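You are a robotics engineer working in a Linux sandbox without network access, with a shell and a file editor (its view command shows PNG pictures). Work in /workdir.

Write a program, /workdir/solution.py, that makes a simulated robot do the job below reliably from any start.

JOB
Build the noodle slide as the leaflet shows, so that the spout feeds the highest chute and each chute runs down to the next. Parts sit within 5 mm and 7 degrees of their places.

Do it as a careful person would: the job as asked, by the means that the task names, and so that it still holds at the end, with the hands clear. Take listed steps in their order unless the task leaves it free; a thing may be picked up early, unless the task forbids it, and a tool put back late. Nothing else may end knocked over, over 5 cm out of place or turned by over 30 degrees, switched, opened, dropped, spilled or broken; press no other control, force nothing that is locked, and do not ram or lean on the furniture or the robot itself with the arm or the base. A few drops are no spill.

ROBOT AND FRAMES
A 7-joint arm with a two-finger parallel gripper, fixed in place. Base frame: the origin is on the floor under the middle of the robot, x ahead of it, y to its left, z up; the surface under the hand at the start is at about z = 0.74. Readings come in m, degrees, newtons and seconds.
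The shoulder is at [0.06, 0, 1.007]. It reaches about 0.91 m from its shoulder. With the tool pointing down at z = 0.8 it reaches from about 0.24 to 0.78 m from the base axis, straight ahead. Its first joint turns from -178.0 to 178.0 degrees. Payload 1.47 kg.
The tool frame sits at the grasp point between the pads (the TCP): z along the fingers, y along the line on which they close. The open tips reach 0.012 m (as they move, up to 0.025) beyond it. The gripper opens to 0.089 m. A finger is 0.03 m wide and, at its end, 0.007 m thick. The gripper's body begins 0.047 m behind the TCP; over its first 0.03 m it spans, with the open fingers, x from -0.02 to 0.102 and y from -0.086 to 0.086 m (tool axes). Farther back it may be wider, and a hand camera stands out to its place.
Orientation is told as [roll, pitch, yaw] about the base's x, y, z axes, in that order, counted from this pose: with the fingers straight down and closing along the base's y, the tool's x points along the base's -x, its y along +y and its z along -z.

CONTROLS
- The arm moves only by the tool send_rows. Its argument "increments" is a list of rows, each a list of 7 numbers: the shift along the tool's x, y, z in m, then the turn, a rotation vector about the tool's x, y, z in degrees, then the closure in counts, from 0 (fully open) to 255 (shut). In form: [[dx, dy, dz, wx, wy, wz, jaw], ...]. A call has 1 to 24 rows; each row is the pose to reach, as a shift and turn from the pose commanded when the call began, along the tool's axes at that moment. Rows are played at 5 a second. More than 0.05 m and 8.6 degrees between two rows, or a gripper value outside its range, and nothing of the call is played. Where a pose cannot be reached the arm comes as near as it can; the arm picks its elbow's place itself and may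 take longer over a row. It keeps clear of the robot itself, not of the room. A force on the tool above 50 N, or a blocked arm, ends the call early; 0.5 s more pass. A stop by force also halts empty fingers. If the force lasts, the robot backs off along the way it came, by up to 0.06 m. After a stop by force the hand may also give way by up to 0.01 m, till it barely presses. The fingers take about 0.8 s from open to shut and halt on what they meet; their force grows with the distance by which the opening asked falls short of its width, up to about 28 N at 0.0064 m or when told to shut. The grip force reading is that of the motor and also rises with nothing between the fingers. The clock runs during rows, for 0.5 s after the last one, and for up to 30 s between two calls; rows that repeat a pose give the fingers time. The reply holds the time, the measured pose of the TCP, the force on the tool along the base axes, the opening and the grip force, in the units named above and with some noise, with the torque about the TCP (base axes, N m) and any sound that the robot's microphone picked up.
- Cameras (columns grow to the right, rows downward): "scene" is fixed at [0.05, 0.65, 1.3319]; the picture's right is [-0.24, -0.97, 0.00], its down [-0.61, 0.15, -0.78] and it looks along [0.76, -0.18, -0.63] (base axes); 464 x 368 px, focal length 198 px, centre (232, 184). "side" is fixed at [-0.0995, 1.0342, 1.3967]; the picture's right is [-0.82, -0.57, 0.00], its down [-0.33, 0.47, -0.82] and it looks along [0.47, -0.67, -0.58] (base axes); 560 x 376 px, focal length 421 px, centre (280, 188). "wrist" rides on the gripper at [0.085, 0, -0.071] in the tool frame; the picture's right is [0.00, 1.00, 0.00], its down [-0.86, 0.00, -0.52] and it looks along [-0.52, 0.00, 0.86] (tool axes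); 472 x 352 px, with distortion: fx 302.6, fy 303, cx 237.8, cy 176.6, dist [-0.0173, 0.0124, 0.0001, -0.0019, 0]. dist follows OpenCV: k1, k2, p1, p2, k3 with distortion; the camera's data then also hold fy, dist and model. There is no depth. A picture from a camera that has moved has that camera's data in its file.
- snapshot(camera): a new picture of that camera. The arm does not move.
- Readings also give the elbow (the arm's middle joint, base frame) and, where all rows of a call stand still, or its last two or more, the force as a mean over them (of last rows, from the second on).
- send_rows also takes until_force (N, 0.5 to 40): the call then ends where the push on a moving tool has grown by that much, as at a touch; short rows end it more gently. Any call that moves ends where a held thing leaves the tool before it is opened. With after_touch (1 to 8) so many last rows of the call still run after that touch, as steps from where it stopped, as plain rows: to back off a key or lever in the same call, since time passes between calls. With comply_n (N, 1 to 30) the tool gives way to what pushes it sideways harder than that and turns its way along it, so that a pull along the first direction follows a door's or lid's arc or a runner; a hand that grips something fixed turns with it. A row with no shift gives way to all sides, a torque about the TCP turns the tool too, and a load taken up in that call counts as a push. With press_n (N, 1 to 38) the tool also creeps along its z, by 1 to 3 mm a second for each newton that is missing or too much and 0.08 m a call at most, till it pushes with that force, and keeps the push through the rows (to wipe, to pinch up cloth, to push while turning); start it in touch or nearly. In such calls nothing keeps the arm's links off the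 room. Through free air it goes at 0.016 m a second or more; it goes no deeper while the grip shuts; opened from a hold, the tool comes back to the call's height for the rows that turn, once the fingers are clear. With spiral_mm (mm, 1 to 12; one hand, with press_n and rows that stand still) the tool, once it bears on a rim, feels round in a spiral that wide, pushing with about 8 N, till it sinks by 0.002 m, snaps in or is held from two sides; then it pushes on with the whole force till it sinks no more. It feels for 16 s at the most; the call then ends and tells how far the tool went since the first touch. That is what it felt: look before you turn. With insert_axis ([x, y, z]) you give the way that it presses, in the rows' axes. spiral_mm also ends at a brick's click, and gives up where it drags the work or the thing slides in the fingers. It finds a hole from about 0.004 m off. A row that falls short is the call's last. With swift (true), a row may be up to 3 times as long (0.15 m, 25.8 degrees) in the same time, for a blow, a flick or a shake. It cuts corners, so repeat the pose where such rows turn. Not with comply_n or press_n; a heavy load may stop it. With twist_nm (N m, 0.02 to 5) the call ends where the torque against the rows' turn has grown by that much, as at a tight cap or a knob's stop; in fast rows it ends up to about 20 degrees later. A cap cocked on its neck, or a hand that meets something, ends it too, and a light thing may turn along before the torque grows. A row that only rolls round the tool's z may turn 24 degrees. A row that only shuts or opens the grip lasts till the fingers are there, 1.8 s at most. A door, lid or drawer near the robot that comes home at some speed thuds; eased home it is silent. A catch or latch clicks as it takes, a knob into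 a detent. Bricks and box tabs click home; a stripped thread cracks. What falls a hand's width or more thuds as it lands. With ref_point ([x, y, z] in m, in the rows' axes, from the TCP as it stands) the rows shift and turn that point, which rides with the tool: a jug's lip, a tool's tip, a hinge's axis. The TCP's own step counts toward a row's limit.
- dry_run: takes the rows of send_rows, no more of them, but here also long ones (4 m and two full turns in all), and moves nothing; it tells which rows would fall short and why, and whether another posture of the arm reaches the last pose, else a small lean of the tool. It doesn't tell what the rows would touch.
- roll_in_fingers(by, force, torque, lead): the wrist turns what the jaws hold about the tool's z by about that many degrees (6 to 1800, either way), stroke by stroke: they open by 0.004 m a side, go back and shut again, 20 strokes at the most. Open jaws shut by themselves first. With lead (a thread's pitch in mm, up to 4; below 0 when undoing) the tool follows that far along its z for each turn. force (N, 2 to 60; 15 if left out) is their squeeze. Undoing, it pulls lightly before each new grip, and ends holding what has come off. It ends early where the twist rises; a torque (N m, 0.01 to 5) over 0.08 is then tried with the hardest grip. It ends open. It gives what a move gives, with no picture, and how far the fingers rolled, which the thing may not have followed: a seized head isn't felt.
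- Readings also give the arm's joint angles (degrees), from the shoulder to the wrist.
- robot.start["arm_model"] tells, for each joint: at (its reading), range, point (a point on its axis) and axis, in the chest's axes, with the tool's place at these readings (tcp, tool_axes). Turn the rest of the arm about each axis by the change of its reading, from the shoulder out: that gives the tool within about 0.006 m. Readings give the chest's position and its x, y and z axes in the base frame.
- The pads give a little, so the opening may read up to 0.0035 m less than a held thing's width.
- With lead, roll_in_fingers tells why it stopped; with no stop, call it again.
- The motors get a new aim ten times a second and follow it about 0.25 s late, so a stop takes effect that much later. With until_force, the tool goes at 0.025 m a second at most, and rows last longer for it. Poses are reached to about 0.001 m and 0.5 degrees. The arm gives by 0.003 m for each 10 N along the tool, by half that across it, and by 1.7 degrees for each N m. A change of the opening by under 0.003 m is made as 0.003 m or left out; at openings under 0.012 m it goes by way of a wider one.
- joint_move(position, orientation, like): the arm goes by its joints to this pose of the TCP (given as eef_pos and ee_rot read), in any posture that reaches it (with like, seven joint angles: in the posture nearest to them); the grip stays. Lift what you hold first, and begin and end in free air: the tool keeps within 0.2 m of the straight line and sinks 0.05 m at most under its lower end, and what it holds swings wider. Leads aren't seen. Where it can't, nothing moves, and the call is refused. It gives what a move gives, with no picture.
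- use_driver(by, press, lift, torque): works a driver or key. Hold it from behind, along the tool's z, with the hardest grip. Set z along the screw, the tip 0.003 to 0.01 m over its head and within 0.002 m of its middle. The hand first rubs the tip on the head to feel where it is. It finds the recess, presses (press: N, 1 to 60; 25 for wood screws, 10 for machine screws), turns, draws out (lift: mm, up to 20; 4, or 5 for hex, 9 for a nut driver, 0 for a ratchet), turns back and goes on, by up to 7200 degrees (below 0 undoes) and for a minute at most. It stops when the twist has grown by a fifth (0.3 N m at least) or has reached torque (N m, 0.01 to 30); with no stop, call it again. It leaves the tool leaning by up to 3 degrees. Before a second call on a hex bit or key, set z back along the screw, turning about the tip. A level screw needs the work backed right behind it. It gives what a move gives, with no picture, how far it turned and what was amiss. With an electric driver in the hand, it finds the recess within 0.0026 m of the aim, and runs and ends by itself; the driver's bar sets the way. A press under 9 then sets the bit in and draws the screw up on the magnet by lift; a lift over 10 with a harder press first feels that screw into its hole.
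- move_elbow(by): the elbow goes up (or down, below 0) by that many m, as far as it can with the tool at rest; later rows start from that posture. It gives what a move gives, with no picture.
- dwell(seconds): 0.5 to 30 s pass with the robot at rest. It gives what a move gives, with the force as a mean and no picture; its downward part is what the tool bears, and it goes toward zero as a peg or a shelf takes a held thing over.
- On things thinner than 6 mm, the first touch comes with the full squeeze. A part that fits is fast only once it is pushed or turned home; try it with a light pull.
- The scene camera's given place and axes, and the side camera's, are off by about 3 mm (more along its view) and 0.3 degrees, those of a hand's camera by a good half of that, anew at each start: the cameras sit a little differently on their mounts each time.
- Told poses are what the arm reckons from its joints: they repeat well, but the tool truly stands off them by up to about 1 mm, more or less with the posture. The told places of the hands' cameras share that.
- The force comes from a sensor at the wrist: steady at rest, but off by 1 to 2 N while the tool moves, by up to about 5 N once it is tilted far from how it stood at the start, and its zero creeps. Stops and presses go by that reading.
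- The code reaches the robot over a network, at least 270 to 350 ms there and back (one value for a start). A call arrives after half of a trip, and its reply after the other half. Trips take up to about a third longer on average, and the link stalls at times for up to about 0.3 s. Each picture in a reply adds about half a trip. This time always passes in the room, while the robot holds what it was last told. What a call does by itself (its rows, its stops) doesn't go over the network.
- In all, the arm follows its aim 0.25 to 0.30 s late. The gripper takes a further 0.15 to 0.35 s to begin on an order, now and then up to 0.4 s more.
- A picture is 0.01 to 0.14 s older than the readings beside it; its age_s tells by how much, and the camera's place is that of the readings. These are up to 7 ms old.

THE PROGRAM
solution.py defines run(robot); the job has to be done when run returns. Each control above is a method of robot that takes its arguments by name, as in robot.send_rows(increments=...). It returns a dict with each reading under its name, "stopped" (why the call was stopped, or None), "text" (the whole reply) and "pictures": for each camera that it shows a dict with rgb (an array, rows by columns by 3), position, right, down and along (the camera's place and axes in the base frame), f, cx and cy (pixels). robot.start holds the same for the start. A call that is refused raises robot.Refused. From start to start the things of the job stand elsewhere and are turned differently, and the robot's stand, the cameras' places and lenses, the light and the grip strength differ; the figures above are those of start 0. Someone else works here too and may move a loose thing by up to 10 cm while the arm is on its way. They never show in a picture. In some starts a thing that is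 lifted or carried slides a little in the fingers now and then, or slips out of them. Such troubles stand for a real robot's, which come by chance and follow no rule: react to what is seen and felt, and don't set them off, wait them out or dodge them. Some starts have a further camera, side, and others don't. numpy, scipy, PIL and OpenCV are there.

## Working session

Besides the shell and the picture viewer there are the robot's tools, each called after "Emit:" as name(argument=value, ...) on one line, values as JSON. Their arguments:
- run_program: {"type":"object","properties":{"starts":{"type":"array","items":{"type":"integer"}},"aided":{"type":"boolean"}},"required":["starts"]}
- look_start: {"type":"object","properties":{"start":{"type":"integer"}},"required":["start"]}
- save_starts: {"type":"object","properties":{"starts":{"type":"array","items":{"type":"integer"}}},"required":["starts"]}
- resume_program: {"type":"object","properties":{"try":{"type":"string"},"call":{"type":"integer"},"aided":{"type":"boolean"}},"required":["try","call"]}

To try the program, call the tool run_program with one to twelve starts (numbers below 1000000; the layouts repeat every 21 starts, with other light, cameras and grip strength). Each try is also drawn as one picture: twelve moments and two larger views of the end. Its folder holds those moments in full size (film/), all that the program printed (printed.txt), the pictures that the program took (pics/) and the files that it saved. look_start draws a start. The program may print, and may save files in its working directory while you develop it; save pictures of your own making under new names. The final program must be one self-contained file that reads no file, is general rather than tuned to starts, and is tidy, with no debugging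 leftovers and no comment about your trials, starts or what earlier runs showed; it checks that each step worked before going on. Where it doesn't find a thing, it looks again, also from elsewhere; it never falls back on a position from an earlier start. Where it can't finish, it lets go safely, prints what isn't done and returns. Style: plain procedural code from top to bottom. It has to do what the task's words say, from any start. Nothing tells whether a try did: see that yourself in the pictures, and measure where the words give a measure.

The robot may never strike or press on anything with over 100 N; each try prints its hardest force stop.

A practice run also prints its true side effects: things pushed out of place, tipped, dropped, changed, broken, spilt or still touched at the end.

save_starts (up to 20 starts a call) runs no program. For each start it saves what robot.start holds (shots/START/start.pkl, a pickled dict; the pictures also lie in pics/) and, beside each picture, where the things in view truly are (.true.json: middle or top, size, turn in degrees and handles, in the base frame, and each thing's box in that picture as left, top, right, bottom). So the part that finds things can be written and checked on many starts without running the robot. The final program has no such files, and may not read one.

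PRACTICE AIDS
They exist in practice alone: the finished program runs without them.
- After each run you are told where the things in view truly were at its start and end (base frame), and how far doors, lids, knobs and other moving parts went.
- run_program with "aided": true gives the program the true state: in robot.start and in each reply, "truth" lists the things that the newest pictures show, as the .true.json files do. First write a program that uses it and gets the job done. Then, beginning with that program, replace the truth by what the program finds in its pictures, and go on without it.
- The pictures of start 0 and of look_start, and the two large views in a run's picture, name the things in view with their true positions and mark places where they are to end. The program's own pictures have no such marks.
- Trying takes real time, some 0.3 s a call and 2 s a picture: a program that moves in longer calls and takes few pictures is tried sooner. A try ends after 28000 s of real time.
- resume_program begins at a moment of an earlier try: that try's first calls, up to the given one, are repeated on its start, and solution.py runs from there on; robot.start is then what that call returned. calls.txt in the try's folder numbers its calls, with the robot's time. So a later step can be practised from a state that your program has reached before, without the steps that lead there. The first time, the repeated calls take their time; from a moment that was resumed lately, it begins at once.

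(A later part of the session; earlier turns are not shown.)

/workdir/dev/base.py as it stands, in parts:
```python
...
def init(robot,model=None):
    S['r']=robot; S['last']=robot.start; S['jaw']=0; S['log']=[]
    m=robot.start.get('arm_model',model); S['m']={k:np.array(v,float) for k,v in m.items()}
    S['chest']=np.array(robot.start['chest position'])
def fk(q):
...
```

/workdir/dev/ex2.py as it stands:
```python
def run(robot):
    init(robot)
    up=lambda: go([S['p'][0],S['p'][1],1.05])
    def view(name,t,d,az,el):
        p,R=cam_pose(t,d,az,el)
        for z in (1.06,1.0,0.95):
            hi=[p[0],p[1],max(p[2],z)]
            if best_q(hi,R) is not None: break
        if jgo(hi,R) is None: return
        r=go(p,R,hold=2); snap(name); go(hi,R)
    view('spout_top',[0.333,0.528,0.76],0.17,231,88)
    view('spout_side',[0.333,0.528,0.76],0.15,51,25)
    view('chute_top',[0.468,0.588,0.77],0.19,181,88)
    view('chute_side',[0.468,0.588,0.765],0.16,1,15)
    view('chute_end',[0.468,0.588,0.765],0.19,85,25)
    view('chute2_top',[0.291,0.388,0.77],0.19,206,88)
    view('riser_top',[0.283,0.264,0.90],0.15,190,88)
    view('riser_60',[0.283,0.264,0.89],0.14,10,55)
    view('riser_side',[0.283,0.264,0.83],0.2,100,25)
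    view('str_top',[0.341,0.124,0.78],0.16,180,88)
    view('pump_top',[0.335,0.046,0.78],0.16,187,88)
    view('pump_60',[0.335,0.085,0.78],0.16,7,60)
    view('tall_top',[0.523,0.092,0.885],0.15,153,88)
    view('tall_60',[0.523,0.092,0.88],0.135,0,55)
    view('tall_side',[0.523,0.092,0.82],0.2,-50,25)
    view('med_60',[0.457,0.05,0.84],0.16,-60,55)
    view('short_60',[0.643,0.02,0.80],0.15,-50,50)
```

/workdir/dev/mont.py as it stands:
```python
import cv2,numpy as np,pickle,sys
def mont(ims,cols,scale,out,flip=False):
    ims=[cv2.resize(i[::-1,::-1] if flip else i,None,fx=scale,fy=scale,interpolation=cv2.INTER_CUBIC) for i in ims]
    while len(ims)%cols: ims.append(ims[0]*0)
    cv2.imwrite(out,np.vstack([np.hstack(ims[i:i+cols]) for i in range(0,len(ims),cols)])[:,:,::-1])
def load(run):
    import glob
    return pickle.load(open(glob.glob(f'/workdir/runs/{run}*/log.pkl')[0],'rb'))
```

View /workdir/v/a.png

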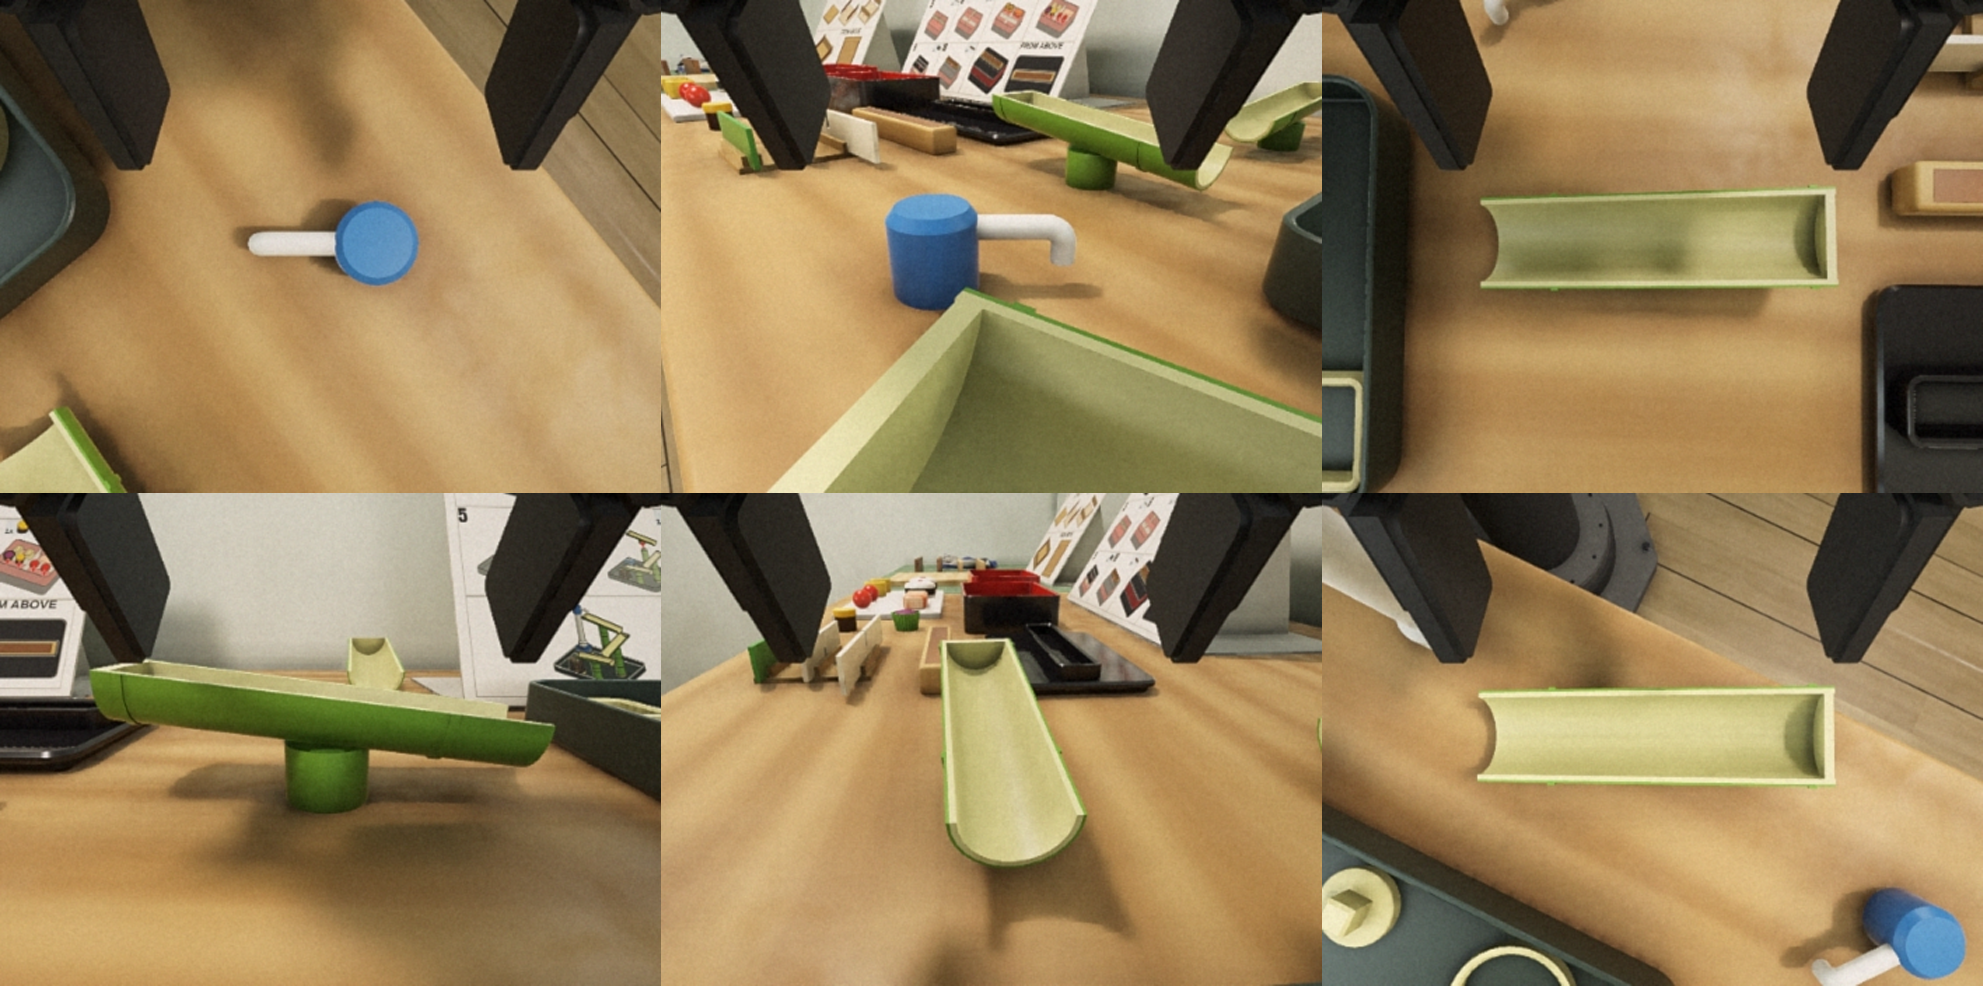

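View /workdir/v/b.png

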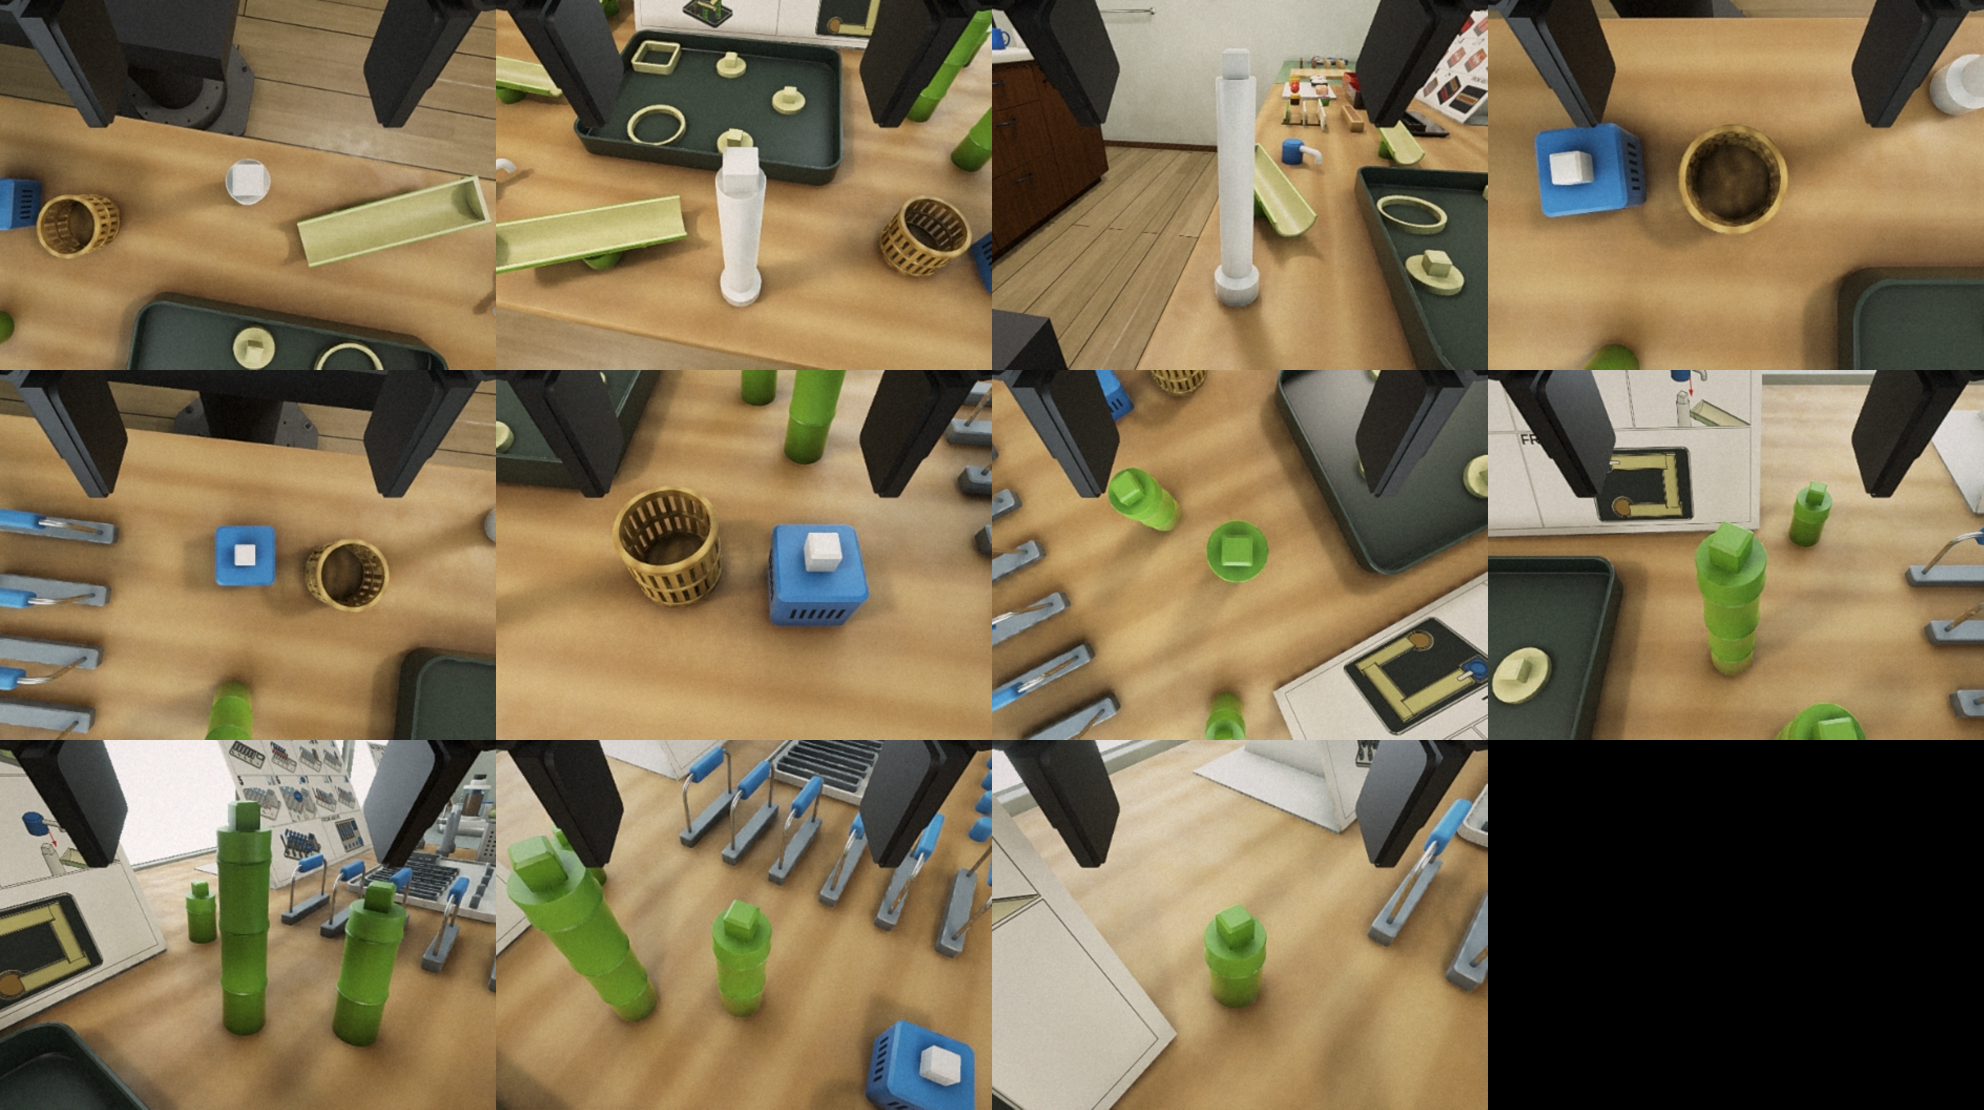

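```bash
cd /workdir
cat > dev/meshlib.py <<'EOF'
import numpy as np, cv2
from scipy.spatial.transform import Rotation as Rot
from scipy.optimize import least_squares
def pose(x=0,y=0,z=0,yaw=0,pitch=0,roll=0):
    T=np.eye(4); T[:3,:3]=Rot.from_euler('xyz',[roll,pitch,yaw],degrees=True).as_matrix(); T[:3,3]=x,y,z; return T
def apply(T,P): return P@T[:3,:3].T+T[:3,3]
def circle(r,z,n=40):
    a=np.arange(n)*2*np.pi/n
    return np.c_[r*np.cos(a),r*np.sin(a),np.full(n,z)]
def oblong(hx,hy,r,z,n=5):
    a=np.radians(np.linspace(0,90,n)+90*np.arange(4)[:,None]) if n>1 else np.radians(45+90*np.arange(4)[:,None])
    sx,sy=np.array([[1,-1,-1,1],[1,1,-1,-1]])[...,None]
    return np.c_[(sx*(hx-r)+r*np.cos(a)).ravel(),(sy*(hy-r)+r*np.sin(a)).ravel(),np.full(a.size,z)]
def loft(rings,colour,T=np.eye(4),caps=True):
    V=np.vstack(rings); n=len(rings[0]); m=len(rings); F=[]
    for k in range(m-1 if caps else m):
        for i in range(n):
            a,b,c,d=k*n+i,k*n+(i+1)%n,(k+1)%m*n+(i+1)%n,(k+1)%m*n+i
            F+=[(a,b,c),(a,c,d)]
    if caps:
        for i in range(n//2-1):
            for a,b,c in ((i,i+1,n-2-i),(i,n-2-i,n-1-i)):
                F+=[(a,c,b),((m-1)*n+a,(m-1)*n+b,(m-1)*n+c)]
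    return apply(T,V),np.array(F),colour
def lathe(prof,colour,T=np.eye(4),caps=True,n=40): return loft([circle(r,z,n) for r,z in prof],colour,T,caps)
def make(solids,counts=None):
    tri=[];E=[]
    for V,F,col in solids:
        t=V[F]; N=np.cross(t[:,1]-t[:,0],t[:,2]-t[:,0]); N/=np.linalg.norm(N,axis=1,keepdims=True)+1e-18
        tri.append(t); d={}
        for k,f in enumerate(F):
            for i in range(3): d.setdefault(tuple(sorted((f[i],f[(i+1)%3]))),[]).append(k)
        for (a,b),(k,l) in d.items(): E.append(np.r_[V[a],V[b],N[k],N[l]])
    E=np.array(E); L=np.linalg.norm(E[:,3:6]-E[:,:3],axis=1); dot=(E[:,6:9]*E[:,9:]).sum(1)
    if counts is None: counts=(np.where(dot<0.9999,np.maximum(1,np.round(L/0.002)),0).astype(int),dot<0.85)
    c=counts[0]; i=np.repeat(np.arange(len(E)),c); s=(np.arange(len(i))-np.repeat(np.cumsum(c)-c,c)+.5)/c[i]
    D=E[i,3:6]-E[i,:3]
    return dict(tri=np.vstack(tri),P=E[i,:3]+D*s[:,None],D=D/L[i,None],n0=E[i,6:9],n1=E[i,9:],crease=counts[1][i],counts=counts)
def view(pic):
    T=np.eye(4); T[:3,:3]=np.c_[pic['right'],pic['down'],pic['along']]; T[:3,3]=pic['position']
    u,_,w=np.linalg.svd(T[:3,:3]); T[:3,:3]=u@w
    K=np.array([[pic['f'],0,pic['cx']],[0,pic.get('fy',pic['f']),pic['cy']],[0,0,1]])
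    rgb=pic['rgb']
    if 'dist' in pic: rgb=cv2.remap(rgb,*cv2.initUndistortRectifyMap(K,np.array(pic['dist'],float),None,K,rgb.shape[1::-1],cv2.CV_32FC1),cv2.INTER_CUBIC,borderMode=cv2.BORDER_REPLICATE)
    return dict(T=T,K=K,rgb=rgb,img=cv2.GaussianBlur(rgb.astype(np.float32),(0,0),0.6))
def pix(v,C): return (C[...,:2]/C[...,2:])*np.diag(v['K'])[:2]+v['K'][:2,2]
def hidden(C,tri):
    tri=tri[np.linalg.det(tri)<-1e-12]
    B=(np.linalg.inv(tri.transpose(0,2,1)).astype(np.float32)@C.T.astype(np.float32))
    return ((B.min(1)>=0)&(B.sum(1)>1+0.0006/np.linalg.norm(C,axis=1))).any(0)
def visible(m,v,M):
    eye=np.linalg.inv(M)[:3,3]; r=eye-m['P']
    a=(r*m['n0']).sum(1)>0; b=(r*m['n1']).sum(1)>0
    i=np.flatnonzero((a!=b)|(m['crease']&a&b)); C=apply(M,m['P'][i]); u=pix(v,C); h,w=v['rgb'].shape[:2]
    ok=(C[:,2]>0.02)&(u[:,0]>4)&(u[:,0]<w-5)&(u[:,1]>4)&(u[:,1]<h-5); i=i[ok]
    return i[~hidden(C[ok],apply(M,m['tri']))]
def sample(img,u):
    u=u.astype(np.float32); return cv2.remap(img,u[...,0],u[...,1],cv2.INTER_CUBIC,borderMode=cv2.BORDER_REPLICATE)
def search(m,v,M,reach):
    i=visible(m,v,M); u=pix(v,apply(M,m['P'][i])); t=pix(v,apply(M,m['P'][i]+1e-4*m['D'][i]))-u
    n=t[:,::-1]*[1,-1]/np.linalg.norm(t,axis=1,keepdims=True)
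    if len(i)==0: return i,u,n,np.zeros(0)
    s=np.arange(-reach-.75,reach+.76,.25); tt=n[:,::-1]*[1,-1]
    pr=sum(sample(v['img'],(u+k*tt)[:,None]+s[:,None]*n[:,None]) for k in (-1,0,1))/3
    g=np.linalg.norm(pr[:,4:]-pr[:,:-4],axis=2); s=s[2:-2]
    pk=(g[:,1:-1]>=g[:,:-2])&(g[:,1:-1]>g[:,2:])
    sc=pk*g[:,1:-1]/(g[:,1:-1]+15)*np.exp(-.5*(s[1:-1]/reach)**2); k=sc.argmax(1)+1; r=np.arange(len(i))
    a,b,c=g[r,k-1],g[r,k],g[r,k+1]; d=s[k]+.25*np.clip(.5*(a-c)/np.minimum(a-2*b+c,-1e-6),-1,1)
    return i,u+d[:,None]*n,n,(sc.max(1)>0)*b**2/(b**2+64)
def overlay(items,v,sc=3,crop=True,pad=20):
    im=cv2.resize(v['rgb'],None,fx=sc,fy=sc,interpolation=cv2.INTER_CUBIC); U=[]
    for m,M in items:
        u=(pix(v,apply(M,m['P'][visible(m,v,M)]))+.5)*sc-.5; U.append(u)
        for p in u: cv2.circle(im,tuple(np.round(p*8).astype(int)),8,(255,0,0),-1,cv2.LINE_AA,3)
    U=np.vstack(U)
    if crop and len(U):
        a=np.maximum(U.min(0)-pad,0).astype(int); b=(U.max(0)+pad).astype(int); im=im[a[1]:b[1],a[0]:b[0]]
    return im[::-1,::-1]
def sheet(ims,out,W=1900):
    rows=[[]];x=0
    for i in ims:
        if x+i.shape[1]>W and rows[-1]: rows.append([]);x=0
        rows[-1].append(i);x+=i.shape[1]+4
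    H=sum(max(i.shape[0] for i in r)+4 for r in rows); o=np.zeros((H,max(sum(i.shape[1]+4 for i in r) for r in rows),3),np.uint8);y=0
    for r in rows:
        x=0
        for i in r: o[y:y+i.shape[0],x:x+i.shape[1]]=i;x+=i.shape[1]+4
        y+=max(i.shape[0] for i in r)+4
    cv2.imwrite(out,o[:,:,::-1])
EOF
python3 - <<'EOF'
import sys; sys.path.insert(0,'/workdir/dev')
from mont import *; from meshlib import *
L=dict(load('004')+load('007')); V={n:view(r['pictures']['wrist']) for n,r in L.items()}
def tri(obs):
    A=np.zeros((3,3));b=np.zeros(3)
    for n,u in obs:
        v=V[n]; d=v['T'][:3,:3]@np.linalg.inv(v['K'])@[*u,1]; d/=np.linalg.norm(d); Q=np.eye(3)-np.outer(d,d); A+=Q;b+=Q@v['T'][:3,3]
    return np.linalg.solve(A,b)
f=lambda x,y,c,r:(471-((x-802*c+.5)/1.7-.5),351-((y-598*r+.5)/1.7-.5))
for name,o in dict(tall=[('basin',f(396,189,0,0)),('basin2',f(1196,183,1,0)),('b3',f(217,712,0,1))],med=[('basin',f(525,278,0,0)),('basin2',f(1347,261,1,0)),('b3',f(442,848,0,1))],short=[('basin',f(445,408,0,0)),('basin2',f(1264,405,1,0)),('b3',f(269,1108,0,1))],ring=[('basin',f(298,389,0,0)),('basin2',f(1071,394,1,0)),('b4',f(1246,1073,1,1))],sq=[('basin',f(236,195,0,0)),('basin2',f(1025,192,1,0)),('b4',f(1126,724,1,1))]).items():
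    p=tri(o); print(name,np.round([0.325-p[1],p[0]-0.495,p[2]-0.74],4))
EOF
```

```text
tall [-0.0002  0.065   0.0267]
med [0.0795 0.0094 0.0278]
short [ 0.0301 -0.0688  0.0289]
ring [-0.0603 -0.0596  0.0179]
sq [-0.1013  0.0628  0.0215]
```

```bash
cd /workdir; cat > dev/dims.py <<'EOF'
from meshlib import *
D=dict(pw=7.,pc=1.2,ph=14.,pr=15.,nr=16.,n1=12.,np_=43.,nh=1.5,
 bx=138.,by=102.,bh=30.,br=20.,bw=3.,bf=3.,dz=12.,dr=19.,tx=0.,ty=65.,mx=80.,my=9.,sx=30.,sy=-69.,rx=-60.,ry=-60.,ri=27.,ro=31.,rh=14.,qx=-101.,qy=63.,qi=23.,qo=27.,qh=18.,qr=6.,qri=2.,
 rr=11.,fr=16.,fh=18.,uw=22.,uh=40.,ur=4.,uc=1.,so=26.,si=22.,sh=48.,sb=24.,st=4.,
 hr=16.,hh=32.,hc=3.,hd=3.,nz=24.,nrr=4.5,nx=47.5,nb=12.,nq=5.,
 cs=7.,cz=42.,co=20.,ci=17.,c0=-75.,c1=75.,cw=4.,kr=15.,kh=22.,cg=19.)
def mm(solids): return [(V/1000,F,c) for V,F,c in solids]
def peg(d,z,col,T=np.eye(4)):
    w,c,h=d['pw'],d['pc'],d['ph']
    return loft([oblong(w,w,0,z,1),oblong(w,w,0,z+h-c,1),oblong(w-c,w-c,0,z+h,1)],col,T)
def post(d,H):
    top=H-d['ph']; s=[lathe([(d['pr'],0),(d['pr'],top)],'green'),peg(d,top,'green')]
    return s
def half(r,x,n=13):
    a=np.linspace(0,np.pi,n); return np.c_[np.full(n,x),-r*np.cos(a),-r*np.sin(a)]
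def models(d):
    M={}
    for n,H in (('short',64),('medium',107),('tall',150)): M[n]=post(d,H)
    M['riser']=[lathe([(d['fr'],0),(d['fr'],d['fh'])],'white'),lathe([(d['rr'],d['fh']),(d['rr'],166-d['ph'])],'white'),peg(d,166-d['ph'],'white')]
    w=d['uw']
    M['pump']=[loft([oblong(w,w,d['ur'],0),oblong(w,w,d['ur'],d['uh'])],'blue'),peg(d,d['uh'],'white')]
    M['strainer']=[lathe([(d['si'],3),(d['si'],0),(d['sb'],0),(d['sb'],d['sh']-d['st']),(d['so'],d['sh']-d['st']),(d['so'],d['sh']),(d['si'],d['sh'])],'brown',caps=False)]
    q=d['nq']; r=d['nrr']
    path=[pose(d['hr']-1,0,d['nz'],pitch=90)]+[pose(d['nx']-q+q*np.sin(np.radians(a)),0,d['nz']-q+q*np.cos(np.radians(a)),pitch=90+a) for a in (0,22.5,45,67.5,90)]+[pose(d['nx'],0,d['nb'],pitch=180)]
    M['spout']=[lathe([(d['hr'],0),(d['hr'],d['hh']-d['hd']),(d['hr']-d['hc'],d['hh'])],'blue'),loft([apply(T,circle(r,0,16)) for T in path],'white')]
    T=pose(0,0,d['cz'],pitch=d['cs'])
    M['chute']=[loft([np.vstack([half(d['co'],x),half(d['ci'],x)[::-1]]) for x in (d['c0']+d['cw'],d['c1'])],'pale',T),
      loft([half(d['co'],x,14) for x in (d['c0'],d['c0']+d['cw'])],'pale',T),lathe([(d['kr'],0),(d['kr'],d['kh'])],'green')]
    b=[loft([oblong(d['bx']-e,d['by']-e,d['br']-e,z,7) for e,z in ((d['bw'],d['bf']),(d['bw'],0),(0,0),(0,d['bh']),(d['bw'],d['bh']))],'dark',caps=False)]
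    for k in 'tms':
        T=pose(d[k+'x'],d[k+'y']); b+=[lathe([(d['dr'],d['bf']),(d['dr'],d['dz'])],'pale',T),peg(d,d['dz'],'pale',T)]
    b.append(lathe([(d['ri'],d['bf']),(d['ro'],d['bf']),(d['ro'],d['rh']),(d['ri'],d['rh'])],'pale',pose(d['rx'],d['ry']),False))
    b.append(loft([oblong(w,w,r,z) for w,r,z in ((d['qi'],d['qri'],d['bf']),(d['qo'],d['qr'],d['bf']),(d['qo'],d['qr'],d['qh']),(d['qi'],d['qri'],d['qh']))],'pale',pose(d['qx'],d['qy']),False))
    M['basin']=b
    return {k:mm(s) for k,s in M.items()}
EOF
cat > dev/fitdims.py <<'EOF'
import sys,json; sys.path.insert(0,'/workdir/dev')
from mont import *; from dims import *
L=dict(load('004')+load('007')); V={n:view(r['pictures']['wrist']) for n,r in L.items()}
for n,v in V.items():
    v['dark']=cv2.dilate(((v['img'].max(2)<100)&(np.arange(352)[:,None]>228)&(abs(np.arange(472)-238)>100)).astype(np.uint8),np.ones((7,7)))
c=np.cos(np.radians(-39));s=np.sin(np.radians(-39))
O=[('short',.643,.02,-109,['short_60','tall_60','tall_side']),('medium',.457,.05,-83,['med_60','tall_side','tall_top']),('tall',.523,.092,153,['tall_top','tall_60','tall_side','med_60']),
('riser',.283,.264,-80,['riser_top','riser_60','riser_side']),('pump',.335,.046,-173,['pump_top','pump_60','str_top','short_60'][:3]),('strainer',.341,.124,47,['str_top','pump_top','pump_60','riser_60']),
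('spout',.333-.018*c,.528-.018*s,-39,['spout_top','chute2_top']),('chute',.468,.588,-89,['chute_top','chute_side','chute_end']),('chute',.291,.388,-64,['chute2_top','riser_top','riser_60']),('basin',.495,.325,-90,['basin','basin2','b3','b4','riser_60'])]
O[6][4].append('spout_side')
keys=list(D); vn=sorted({n for o in O for n in o[4]})
x0=np.r_[[D[k] for k in keys],np.zeros(3*len(O)),np.zeros(8),np.zeros(3*len(vn))]
sig=np.r_[np.full(len(keys),3.),np.tile([.3,.3,.3],len(O)),[2,2,2,.3,.3,.3,1,1],np.full(3*len(vn),.3)]
base={k:make(s) for k,s in models(D).items()}
cache={}
def geo(x):
    key=x[:len(keys)].tobytes()
    if key not in cache:
        S=models(dict(zip(keys,x))); cache.clear(); cache[key]={k:make(s,base[k]['counts']) for k,s in S.items()}
    return cache[key]
def Ms(x):
    a=len(keys);b=a+3*len(O); C=pose(*x[b:b+3]/1000,*x[b+3:b+6]); out=[]
    for j,o in enumerate(O):
        e=x[a+3*j:a+3*j+3]; T=pose(o[1]+e[0]/1000,o[2]+e[1]/1000,.74,o[3]+e[2])
        for n in o[4]:
            k=b+8+3*vn.index(n); out.append((o[0],n,np.linalg.inv(pose(*x[k:k+3]/1000)@V[n]['T']@C)@T))
    return out
x=x0.copy(); b=len(keys)+3*len(O)
for it,reach in enumerate([7,5,4,3,2.5,2,1.5,1.5]):
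    G=geo(x); obs=[]
    for k,n,M in Ms(x):
        i,u,nn,w=search(G[k],V[n],M,reach); w=w*(1-V[n]['dark'][u[:,1].astype(int).clip(0,351),u[:,0].astype(int).clip(0,471)]); obs.append((i,u,nn,w))
    def res(x):
        G=geo(x); return np.concatenate([((pix(V[n],apply(M,G[k]['P'][i]))+x[b+6:b+8]*0-u)*nn).sum(1) for (k,n,M),(i,u,nn,w) in zip(Ms(x),obs)])
    r=res(x); w=np.concatenate([o[3] for o in obs]); J=np.array([(res(x+.05*e)-r)/.05 for e in np.eye(len(x))[::-1]][::-1]).T
    dx=np.zeros(len(x))
    for _ in range(8):
        ww=w/(1+((r+J@dx)/(reach*.3))**2)*.3
        dx=np.linalg.solve(J.T@(J*ww[:,None])+np.diag(1/sig**2),-J.T@(ww*r)-(x-x0)/sig**2)
    x+=dx; print(it,np.median(abs(r[w>.3])))
print({k:round(float(v),1) for k,v in zip(keys,x)}); print(np.round(x[len(keys):b].reshape(-1,3),1).tolist()); print(np.round(x[b:b+8],2)); print(np.round(x[b+8:].reshape(-1,3).std(0),2))
G=geo(x); ims={}
for k,n,M in Ms(x): ims.setdefault(k,[]).append(overlay([(G[k],M)],V[n],2 if k=='basin' else 3 if k=='chute' else 4))
pickle.dump(ims,open('/workdir/v/ims.pkl','wb'))
sheet([i for k in ['short','tall','riser','pump','strainer','spout'] for i in ims[k][:3]],'/workdir/v/a.png')
sheet(ims['chute'][:4]+ims['basin'][2:4],'/workdir/v/b.png')
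EOF
time python3 dev/fitdims.py
```

```text
0 1.7633992973715047
1 0.7057921886444093
2 0.5386947691440586
3 0.44775418192147604
4 0.41031341254711073
5 0.37488909438251883
6 0.331722728908062
7 0.35666062682866384
{'pw': 6.9, 'pc': -0.1, 'ph': 14.1, 'pr': 15.3, 'nr': 16.0, 'n1': 12.0, 'np_': 43.0, 'nh': 1.5, 'bx': 135.8, 'by': 101.2, 'bh': 27.3, 'br': 16.8, 'bw': 0.1, 'bf': 7.0, 'dz': 11.8, 'dr': 19.0, 'tx': -0.1, 'ty': 62.7, 'mx': 79.5, 'my': 7.6, 'sx': 29.6, 'sy': -70.1, 'rx': -60.4, 'ry': -60.1, 'ri': 26.8, 'ro': 31.2, 'rh': 13.9, 'qx': -101.1, 'qy': 62.7, 'qi': 22.4, 'qo': 26.6, 'qh': 18.1, 'qr': 6.9, 'qri': -3.8, 'rr': 11.1, 'fr': 16.0, 'fh': 16.7, 'uw': 22.1, 'uh': 36.9, 'ur': 5.4, 'uc': 1.0, 'so': 22.8, 'si': 22.7, 'sh': 46.7, 'sb': 22.9, 'st': 5.0, 'hr': 15.9, 'hh': 32.0, 'hc': 2.9, 'hd': 4.0, 'nz': 24.1, 'nrr': 4.6, 'nx': 45.6, 'nb': 11.3, 'nq': 6.4, 'cs': 7.1, 'cz': 41.8, 'co': 19.6, 'ci': 19.3, 'c0': -74.1, 'c1': 75.6, 'cw': 3.0, 'kr': 15.7, 'kh': 22.4, 'cg': 19.0}
[[-0.3, -0.1, -0.0], [-0.6, -0.1, 0.0], [-0.7, -0.2, 0.0], [-1.0, 0.1, 0.0], [-0.2, 0.0, -0.1], [-0.7, -0.1, 0.0], [-0.6, 0.4, 0.0], [-0.7, -0.1, 0.3], [-0.5, -0.3, -0.4], [0.5, 0.1, 0.0]]
[ 0.19 -1.27  2.72  0.05 -0.1   0.11  0.    0.  ]
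[0.3  0.19 0.2 ]
real	0m31.027s
user	0m32.834s
sys	0m0.416s
```

View /workdir/v/a.png

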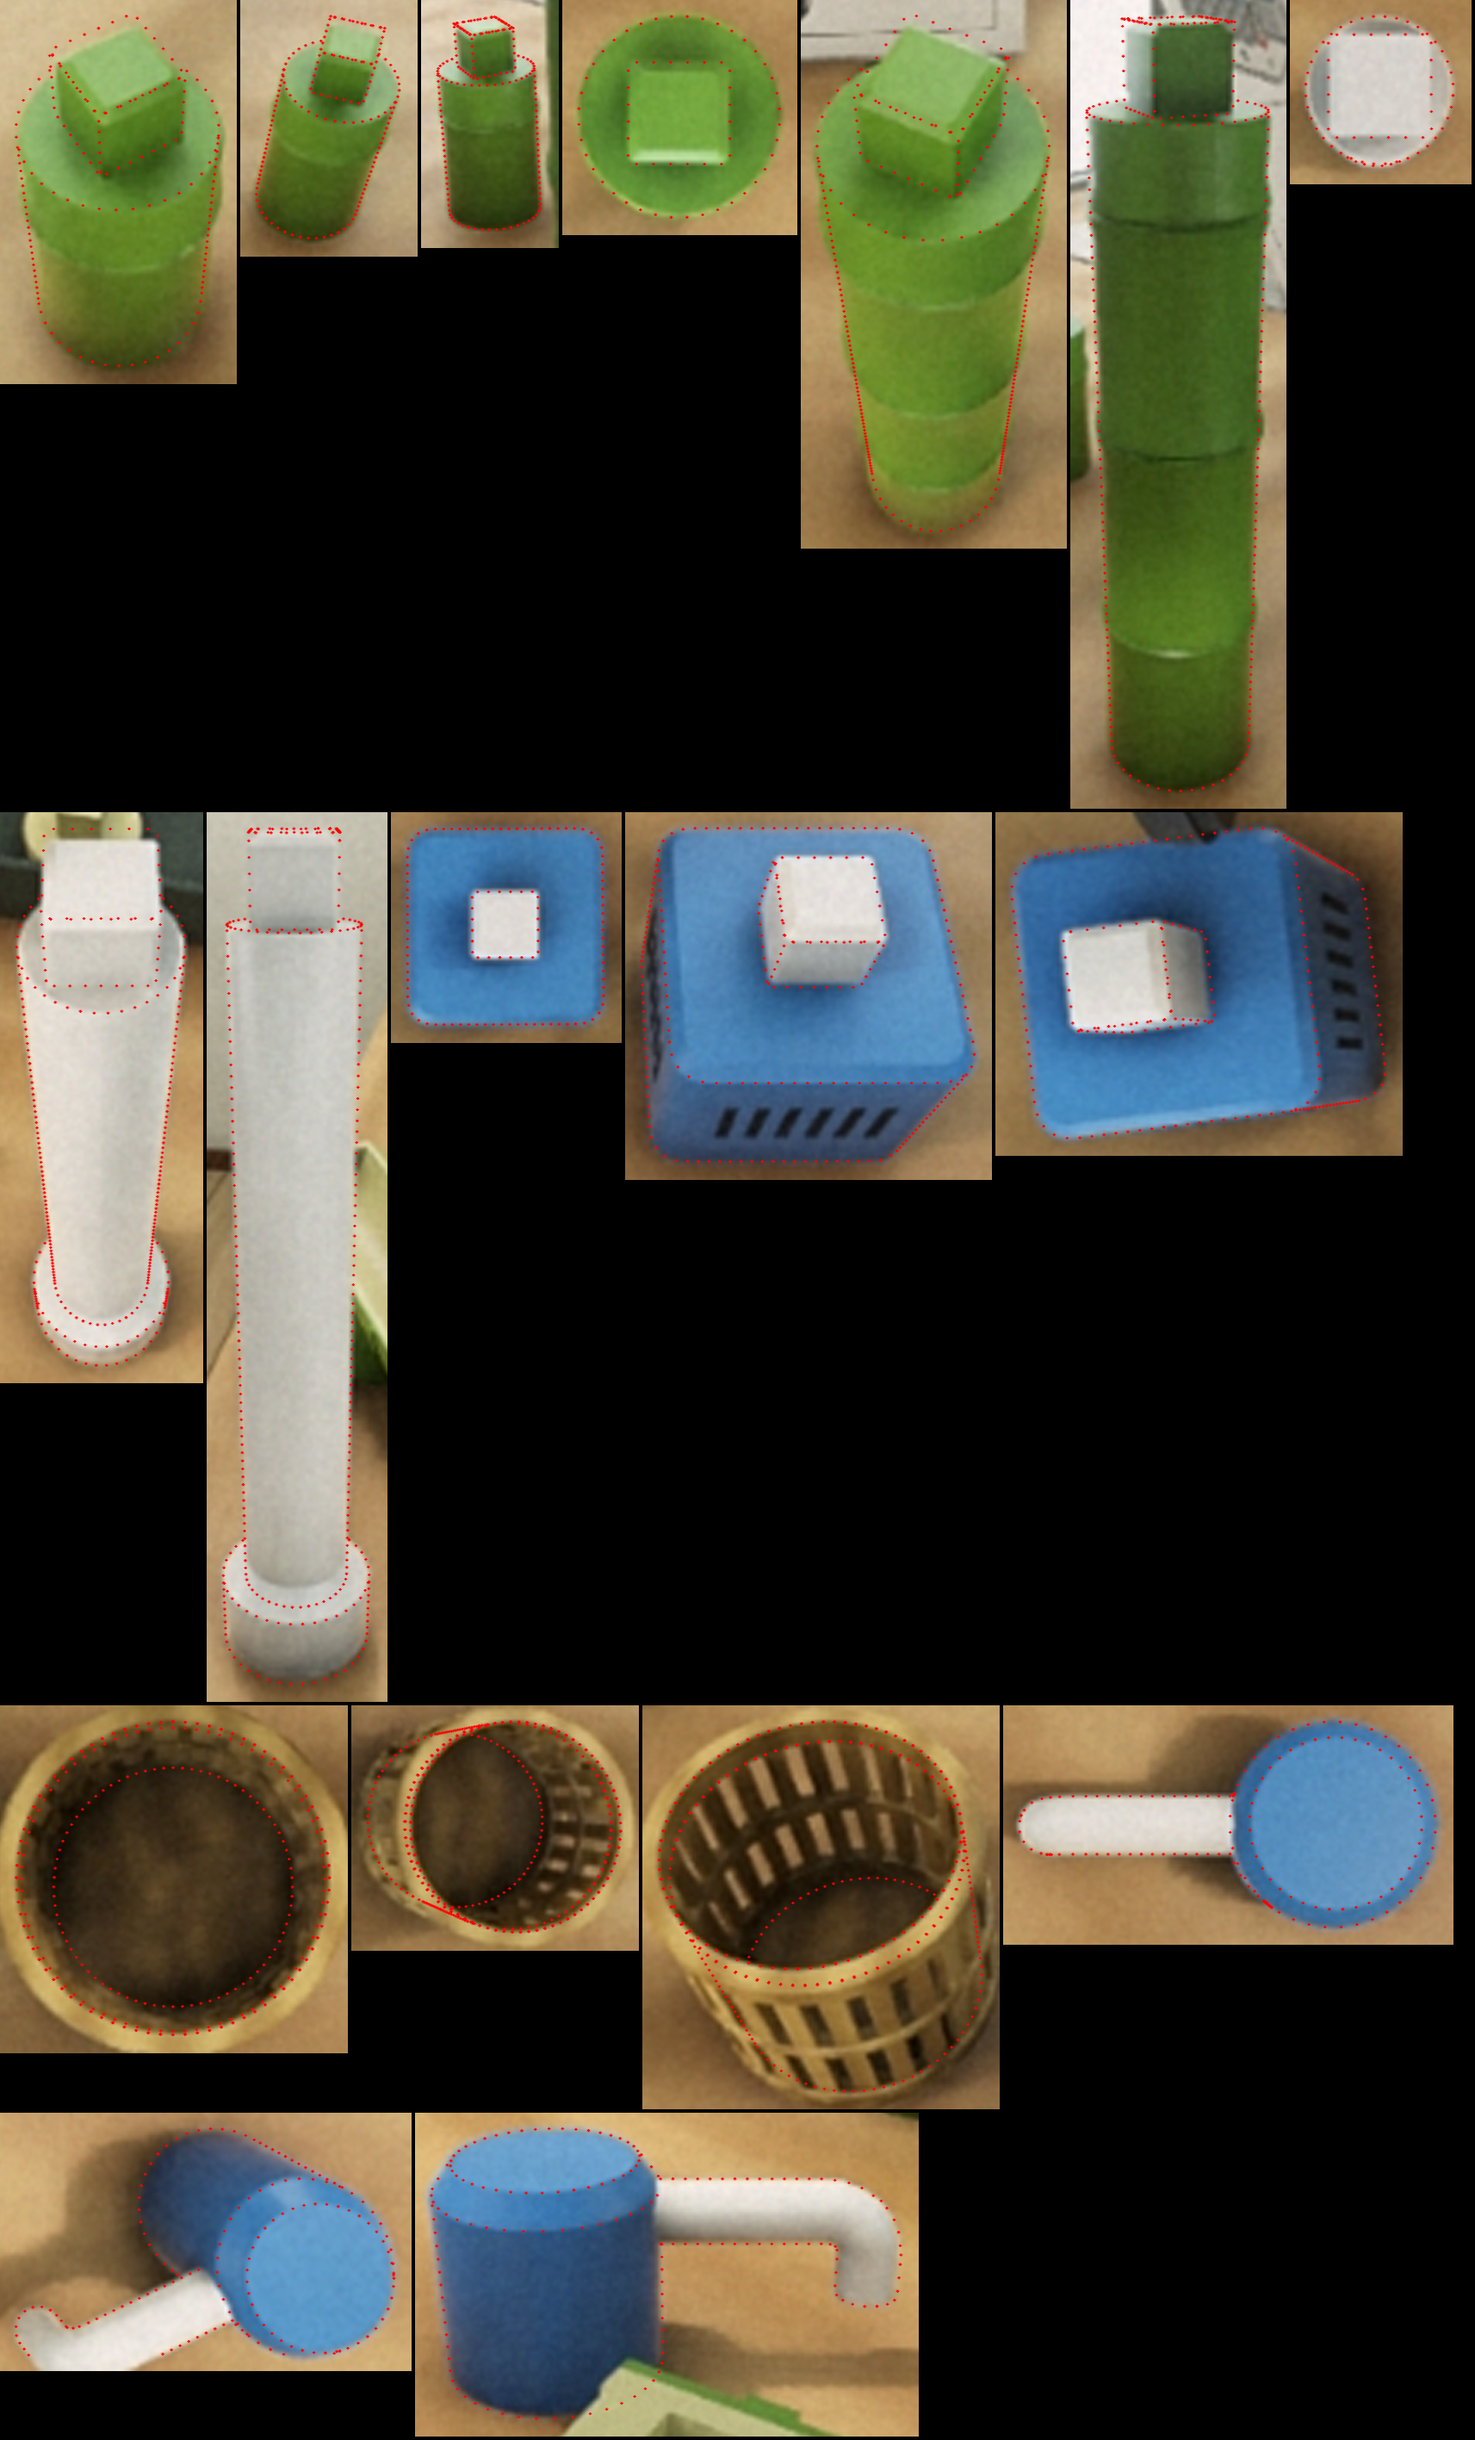

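```bash
cd /workdir; python3 - <<'EOF'
s=open('dev/dims.py').read()
s=s.replace("D=dict(pw=7.,pc=1.2,ph=14.,pr=15.,nr=16.,n1=12.,np_=43.,nh=1.5,","D=dict(pw=7.,pc=1.2,pd=1.5,ph=13.,pr=15.,nr=16.,H0=50.,H1=93.,H2=136.,HR=152.,n0=32.,n1=31.,n2=76.,n3=118.,n4=32.,n5=75.,nh=3.,")
s=s.replace("z+h-c,1)","z+h-d['pd'],1)")
s=s.replace("""def post(d,H):
    top=H-d['ph']; s=[lathe([(d['pr'],0),(d['pr'],top)],'green'),peg(d,top,'green')]""","""def post(d,top,nodes):
    r=d['pr']; s=[lathe([(r,0)]+[p for z in nodes for p in ((r,z-d['nh']),(d['nr'],z),(r,z+d['nh']))]+[(r,top)],'green'),peg(d,top,'green')]""")
s=s.replace("for n,H in (('short',64),('medium',107),('tall',150)): M[n]=post(d,H)","for n,H,k in (('short','H0','0'),('medium','H1','45'),('tall','H2','123')): M[n]=post(d,d[H],[d['n'+i] for i in k])")
s=s.replace("166-d['ph']","d['HR']")
s=s.replace("loft([oblong(w,w,d['ur'],0),oblong(w,w,d['ur'],d['uh'])],'blue')","loft([oblong(w,w,d['ur'],0),oblong(w,w,d['ur'],d['uh']-d['ud']),oblong(w-d['uc'],w-d['uc'],d['ur']-d['uc'],d['uh'])],'blue')")
s=s.replace("uh=40.,ur=4.,uc=1.,so=26.,si=22.,sh=48.,sb=24.,st=4.","uh=40.,ur=5.,uc=2.,ud=2.,so=26.,si=22.7,sh=48.,sb=25.,st=4.")
s=s.replace("ty=65.,mx=80.,my=9.,sx=30.,sy=-69.","ty=63.,mx=80.,my=8.,sx=30.,sy=-70.").replace("hc=3.,hd=3.","hc=3.,hd=4.").replace("nx=47.5,nb=12.,nq=5.","nx=46.,nb=12.,nq=6.").replace("qi=23.,qo=27.,qh=18.,qr=6.,qri=2.","qi=22.8,qo=26.6,qh=18.,qr=6.,qri=2.")
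open('dev/dims.py','w').write(s)
s=open('dev/fitdims.py').read()
s=s.replace("sig=np.r_[np.full(len(keys),3.)","sig=np.r_[[.1 if k in ('pc','pd','uc','ud','bw','qri','nh','nr','st') else 2. for k in keys]")
s=s.replace("[7,5,4,3,2.5,2,1.5,1.5]","[6,4,3,2.5,2,2,1.5,1.5,1.5,1.5]")
s=s.replace("dx=np.linalg.solve(J.T@(J*ww[:,None])+np.diag(1/sig**2),-J.T@(ww*r)-(x-x0)/sig**2)","sg=np.where((np.arange(len(x))<len(keys))&(it<3),.003,sig); dx=np.linalg.solve(J.T@(J*ww[:,None])+np.diag(1/sg**2),-J.T@(ww*r)-(x-x0)/sg**2)")
s=s.replace("2 if k=='basin' else 3 if k=='chute' else 4","2 if k in('basin','chute') else 3").replace("for i in ims[k][:3]]","for i in ims[k][:2]]").replace("ims['chute'][:4]+ims['basin'][2:4]","ims['chute'][:3]+ims['basin'][2:4]")
open('dev/fitdims.py','w').write(s)
EOF
python3 dev/fitdims.py
```

```text
0 1.7283891700208196
1 0.8018471468240074
2 0.625032618641852
3 0.5636984854936492
4 0.3210901692509568
5 0.2956877164542724
6 0.2732646493241172
7 0.26727895252406286
8 0.2680705199018021
9 0.2673484804108863
{'pw': 7.0, 'pc': 1.3, 'pd': 1.5, 'ph': 14.1, 'pr': 15.1, 'nr': 16.0, 'H0': 49.3, 'H1': 92.6, 'H2': 135.6, 'HR': 151.4, 'n0': 33.6, 'n1': 33.5, 'n2': 76.3, 'n3': 118.4, 'n4': 34.5, 'n5': 76.5, 'nh': 3.0, 'bx': 137.4, 'by': 103.4, 'bh': 29.5, 'br': 22.3, 'bw': 3.2, 'bf': 7.4, 'dz': 12.9, 'dr': 19.0, 'tx': 0.1, 'ty': 63.1, 'mx': 79.8, 'my': 8.2, 'sx': 29.8, 'sy': -69.4, 'rx': -59.9, 'ry': -59.5, 'ri': 26.7, 'ro': 31.2, 'rh': 14.1, 'qx': -100.8, 'qy': 63.1, 'qi': 22.3, 'qo': 26.5, 'qh': 18.4, 'qr': 6.8, 'qri': 2.0, 'rr': 11.1, 'fr': 16.0, 'fh': 16.5, 'uw': 22.2, 'uh': 38.9, 'ur': 5.5, 'uc': 2.0, 'ud': 2.0, 'so': 26.1, 'si': 22.8, 'sh': 46.5, 'sb': 24.9, 'st': 4.0, 'hr': 15.8, 'hh': 32.0, 'hc': 2.9, 'hd': 4.0, 'nz': 24.1, 'nrr': 4.6, 'nx': 45.6, 'nb': 11.3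, 'nq': 6.3, 'cs': 7.1, 'cz': 41.5, 'co': 19.2, 'ci': 16.9, 'c0': -74.3, 'c1': 75.5, 'cw': 3.8, 'kr': 15.7, 'kh': 22.5, 'cg': 19.0}
[[-0.5, -0.2, -0.0], [-0.8, -0.3, 0.0], [-0.8, -0.0, -0.0], [-1.1, 0.2, -0.0], [-0.1, 0.1, -0.1], [-0.7, -0.1, 0.0], [-0.6, 0.4, 0.0], [-0.8, -0.1, 0.3], [-0.5, -0.3, -0.4], [-0.0, 0.2, -0.0]]
[ 0.28 -1.37  2.78  0.02 -0.15  0.07  0.    0.  ]
[0.23 0.23 0.18]
```

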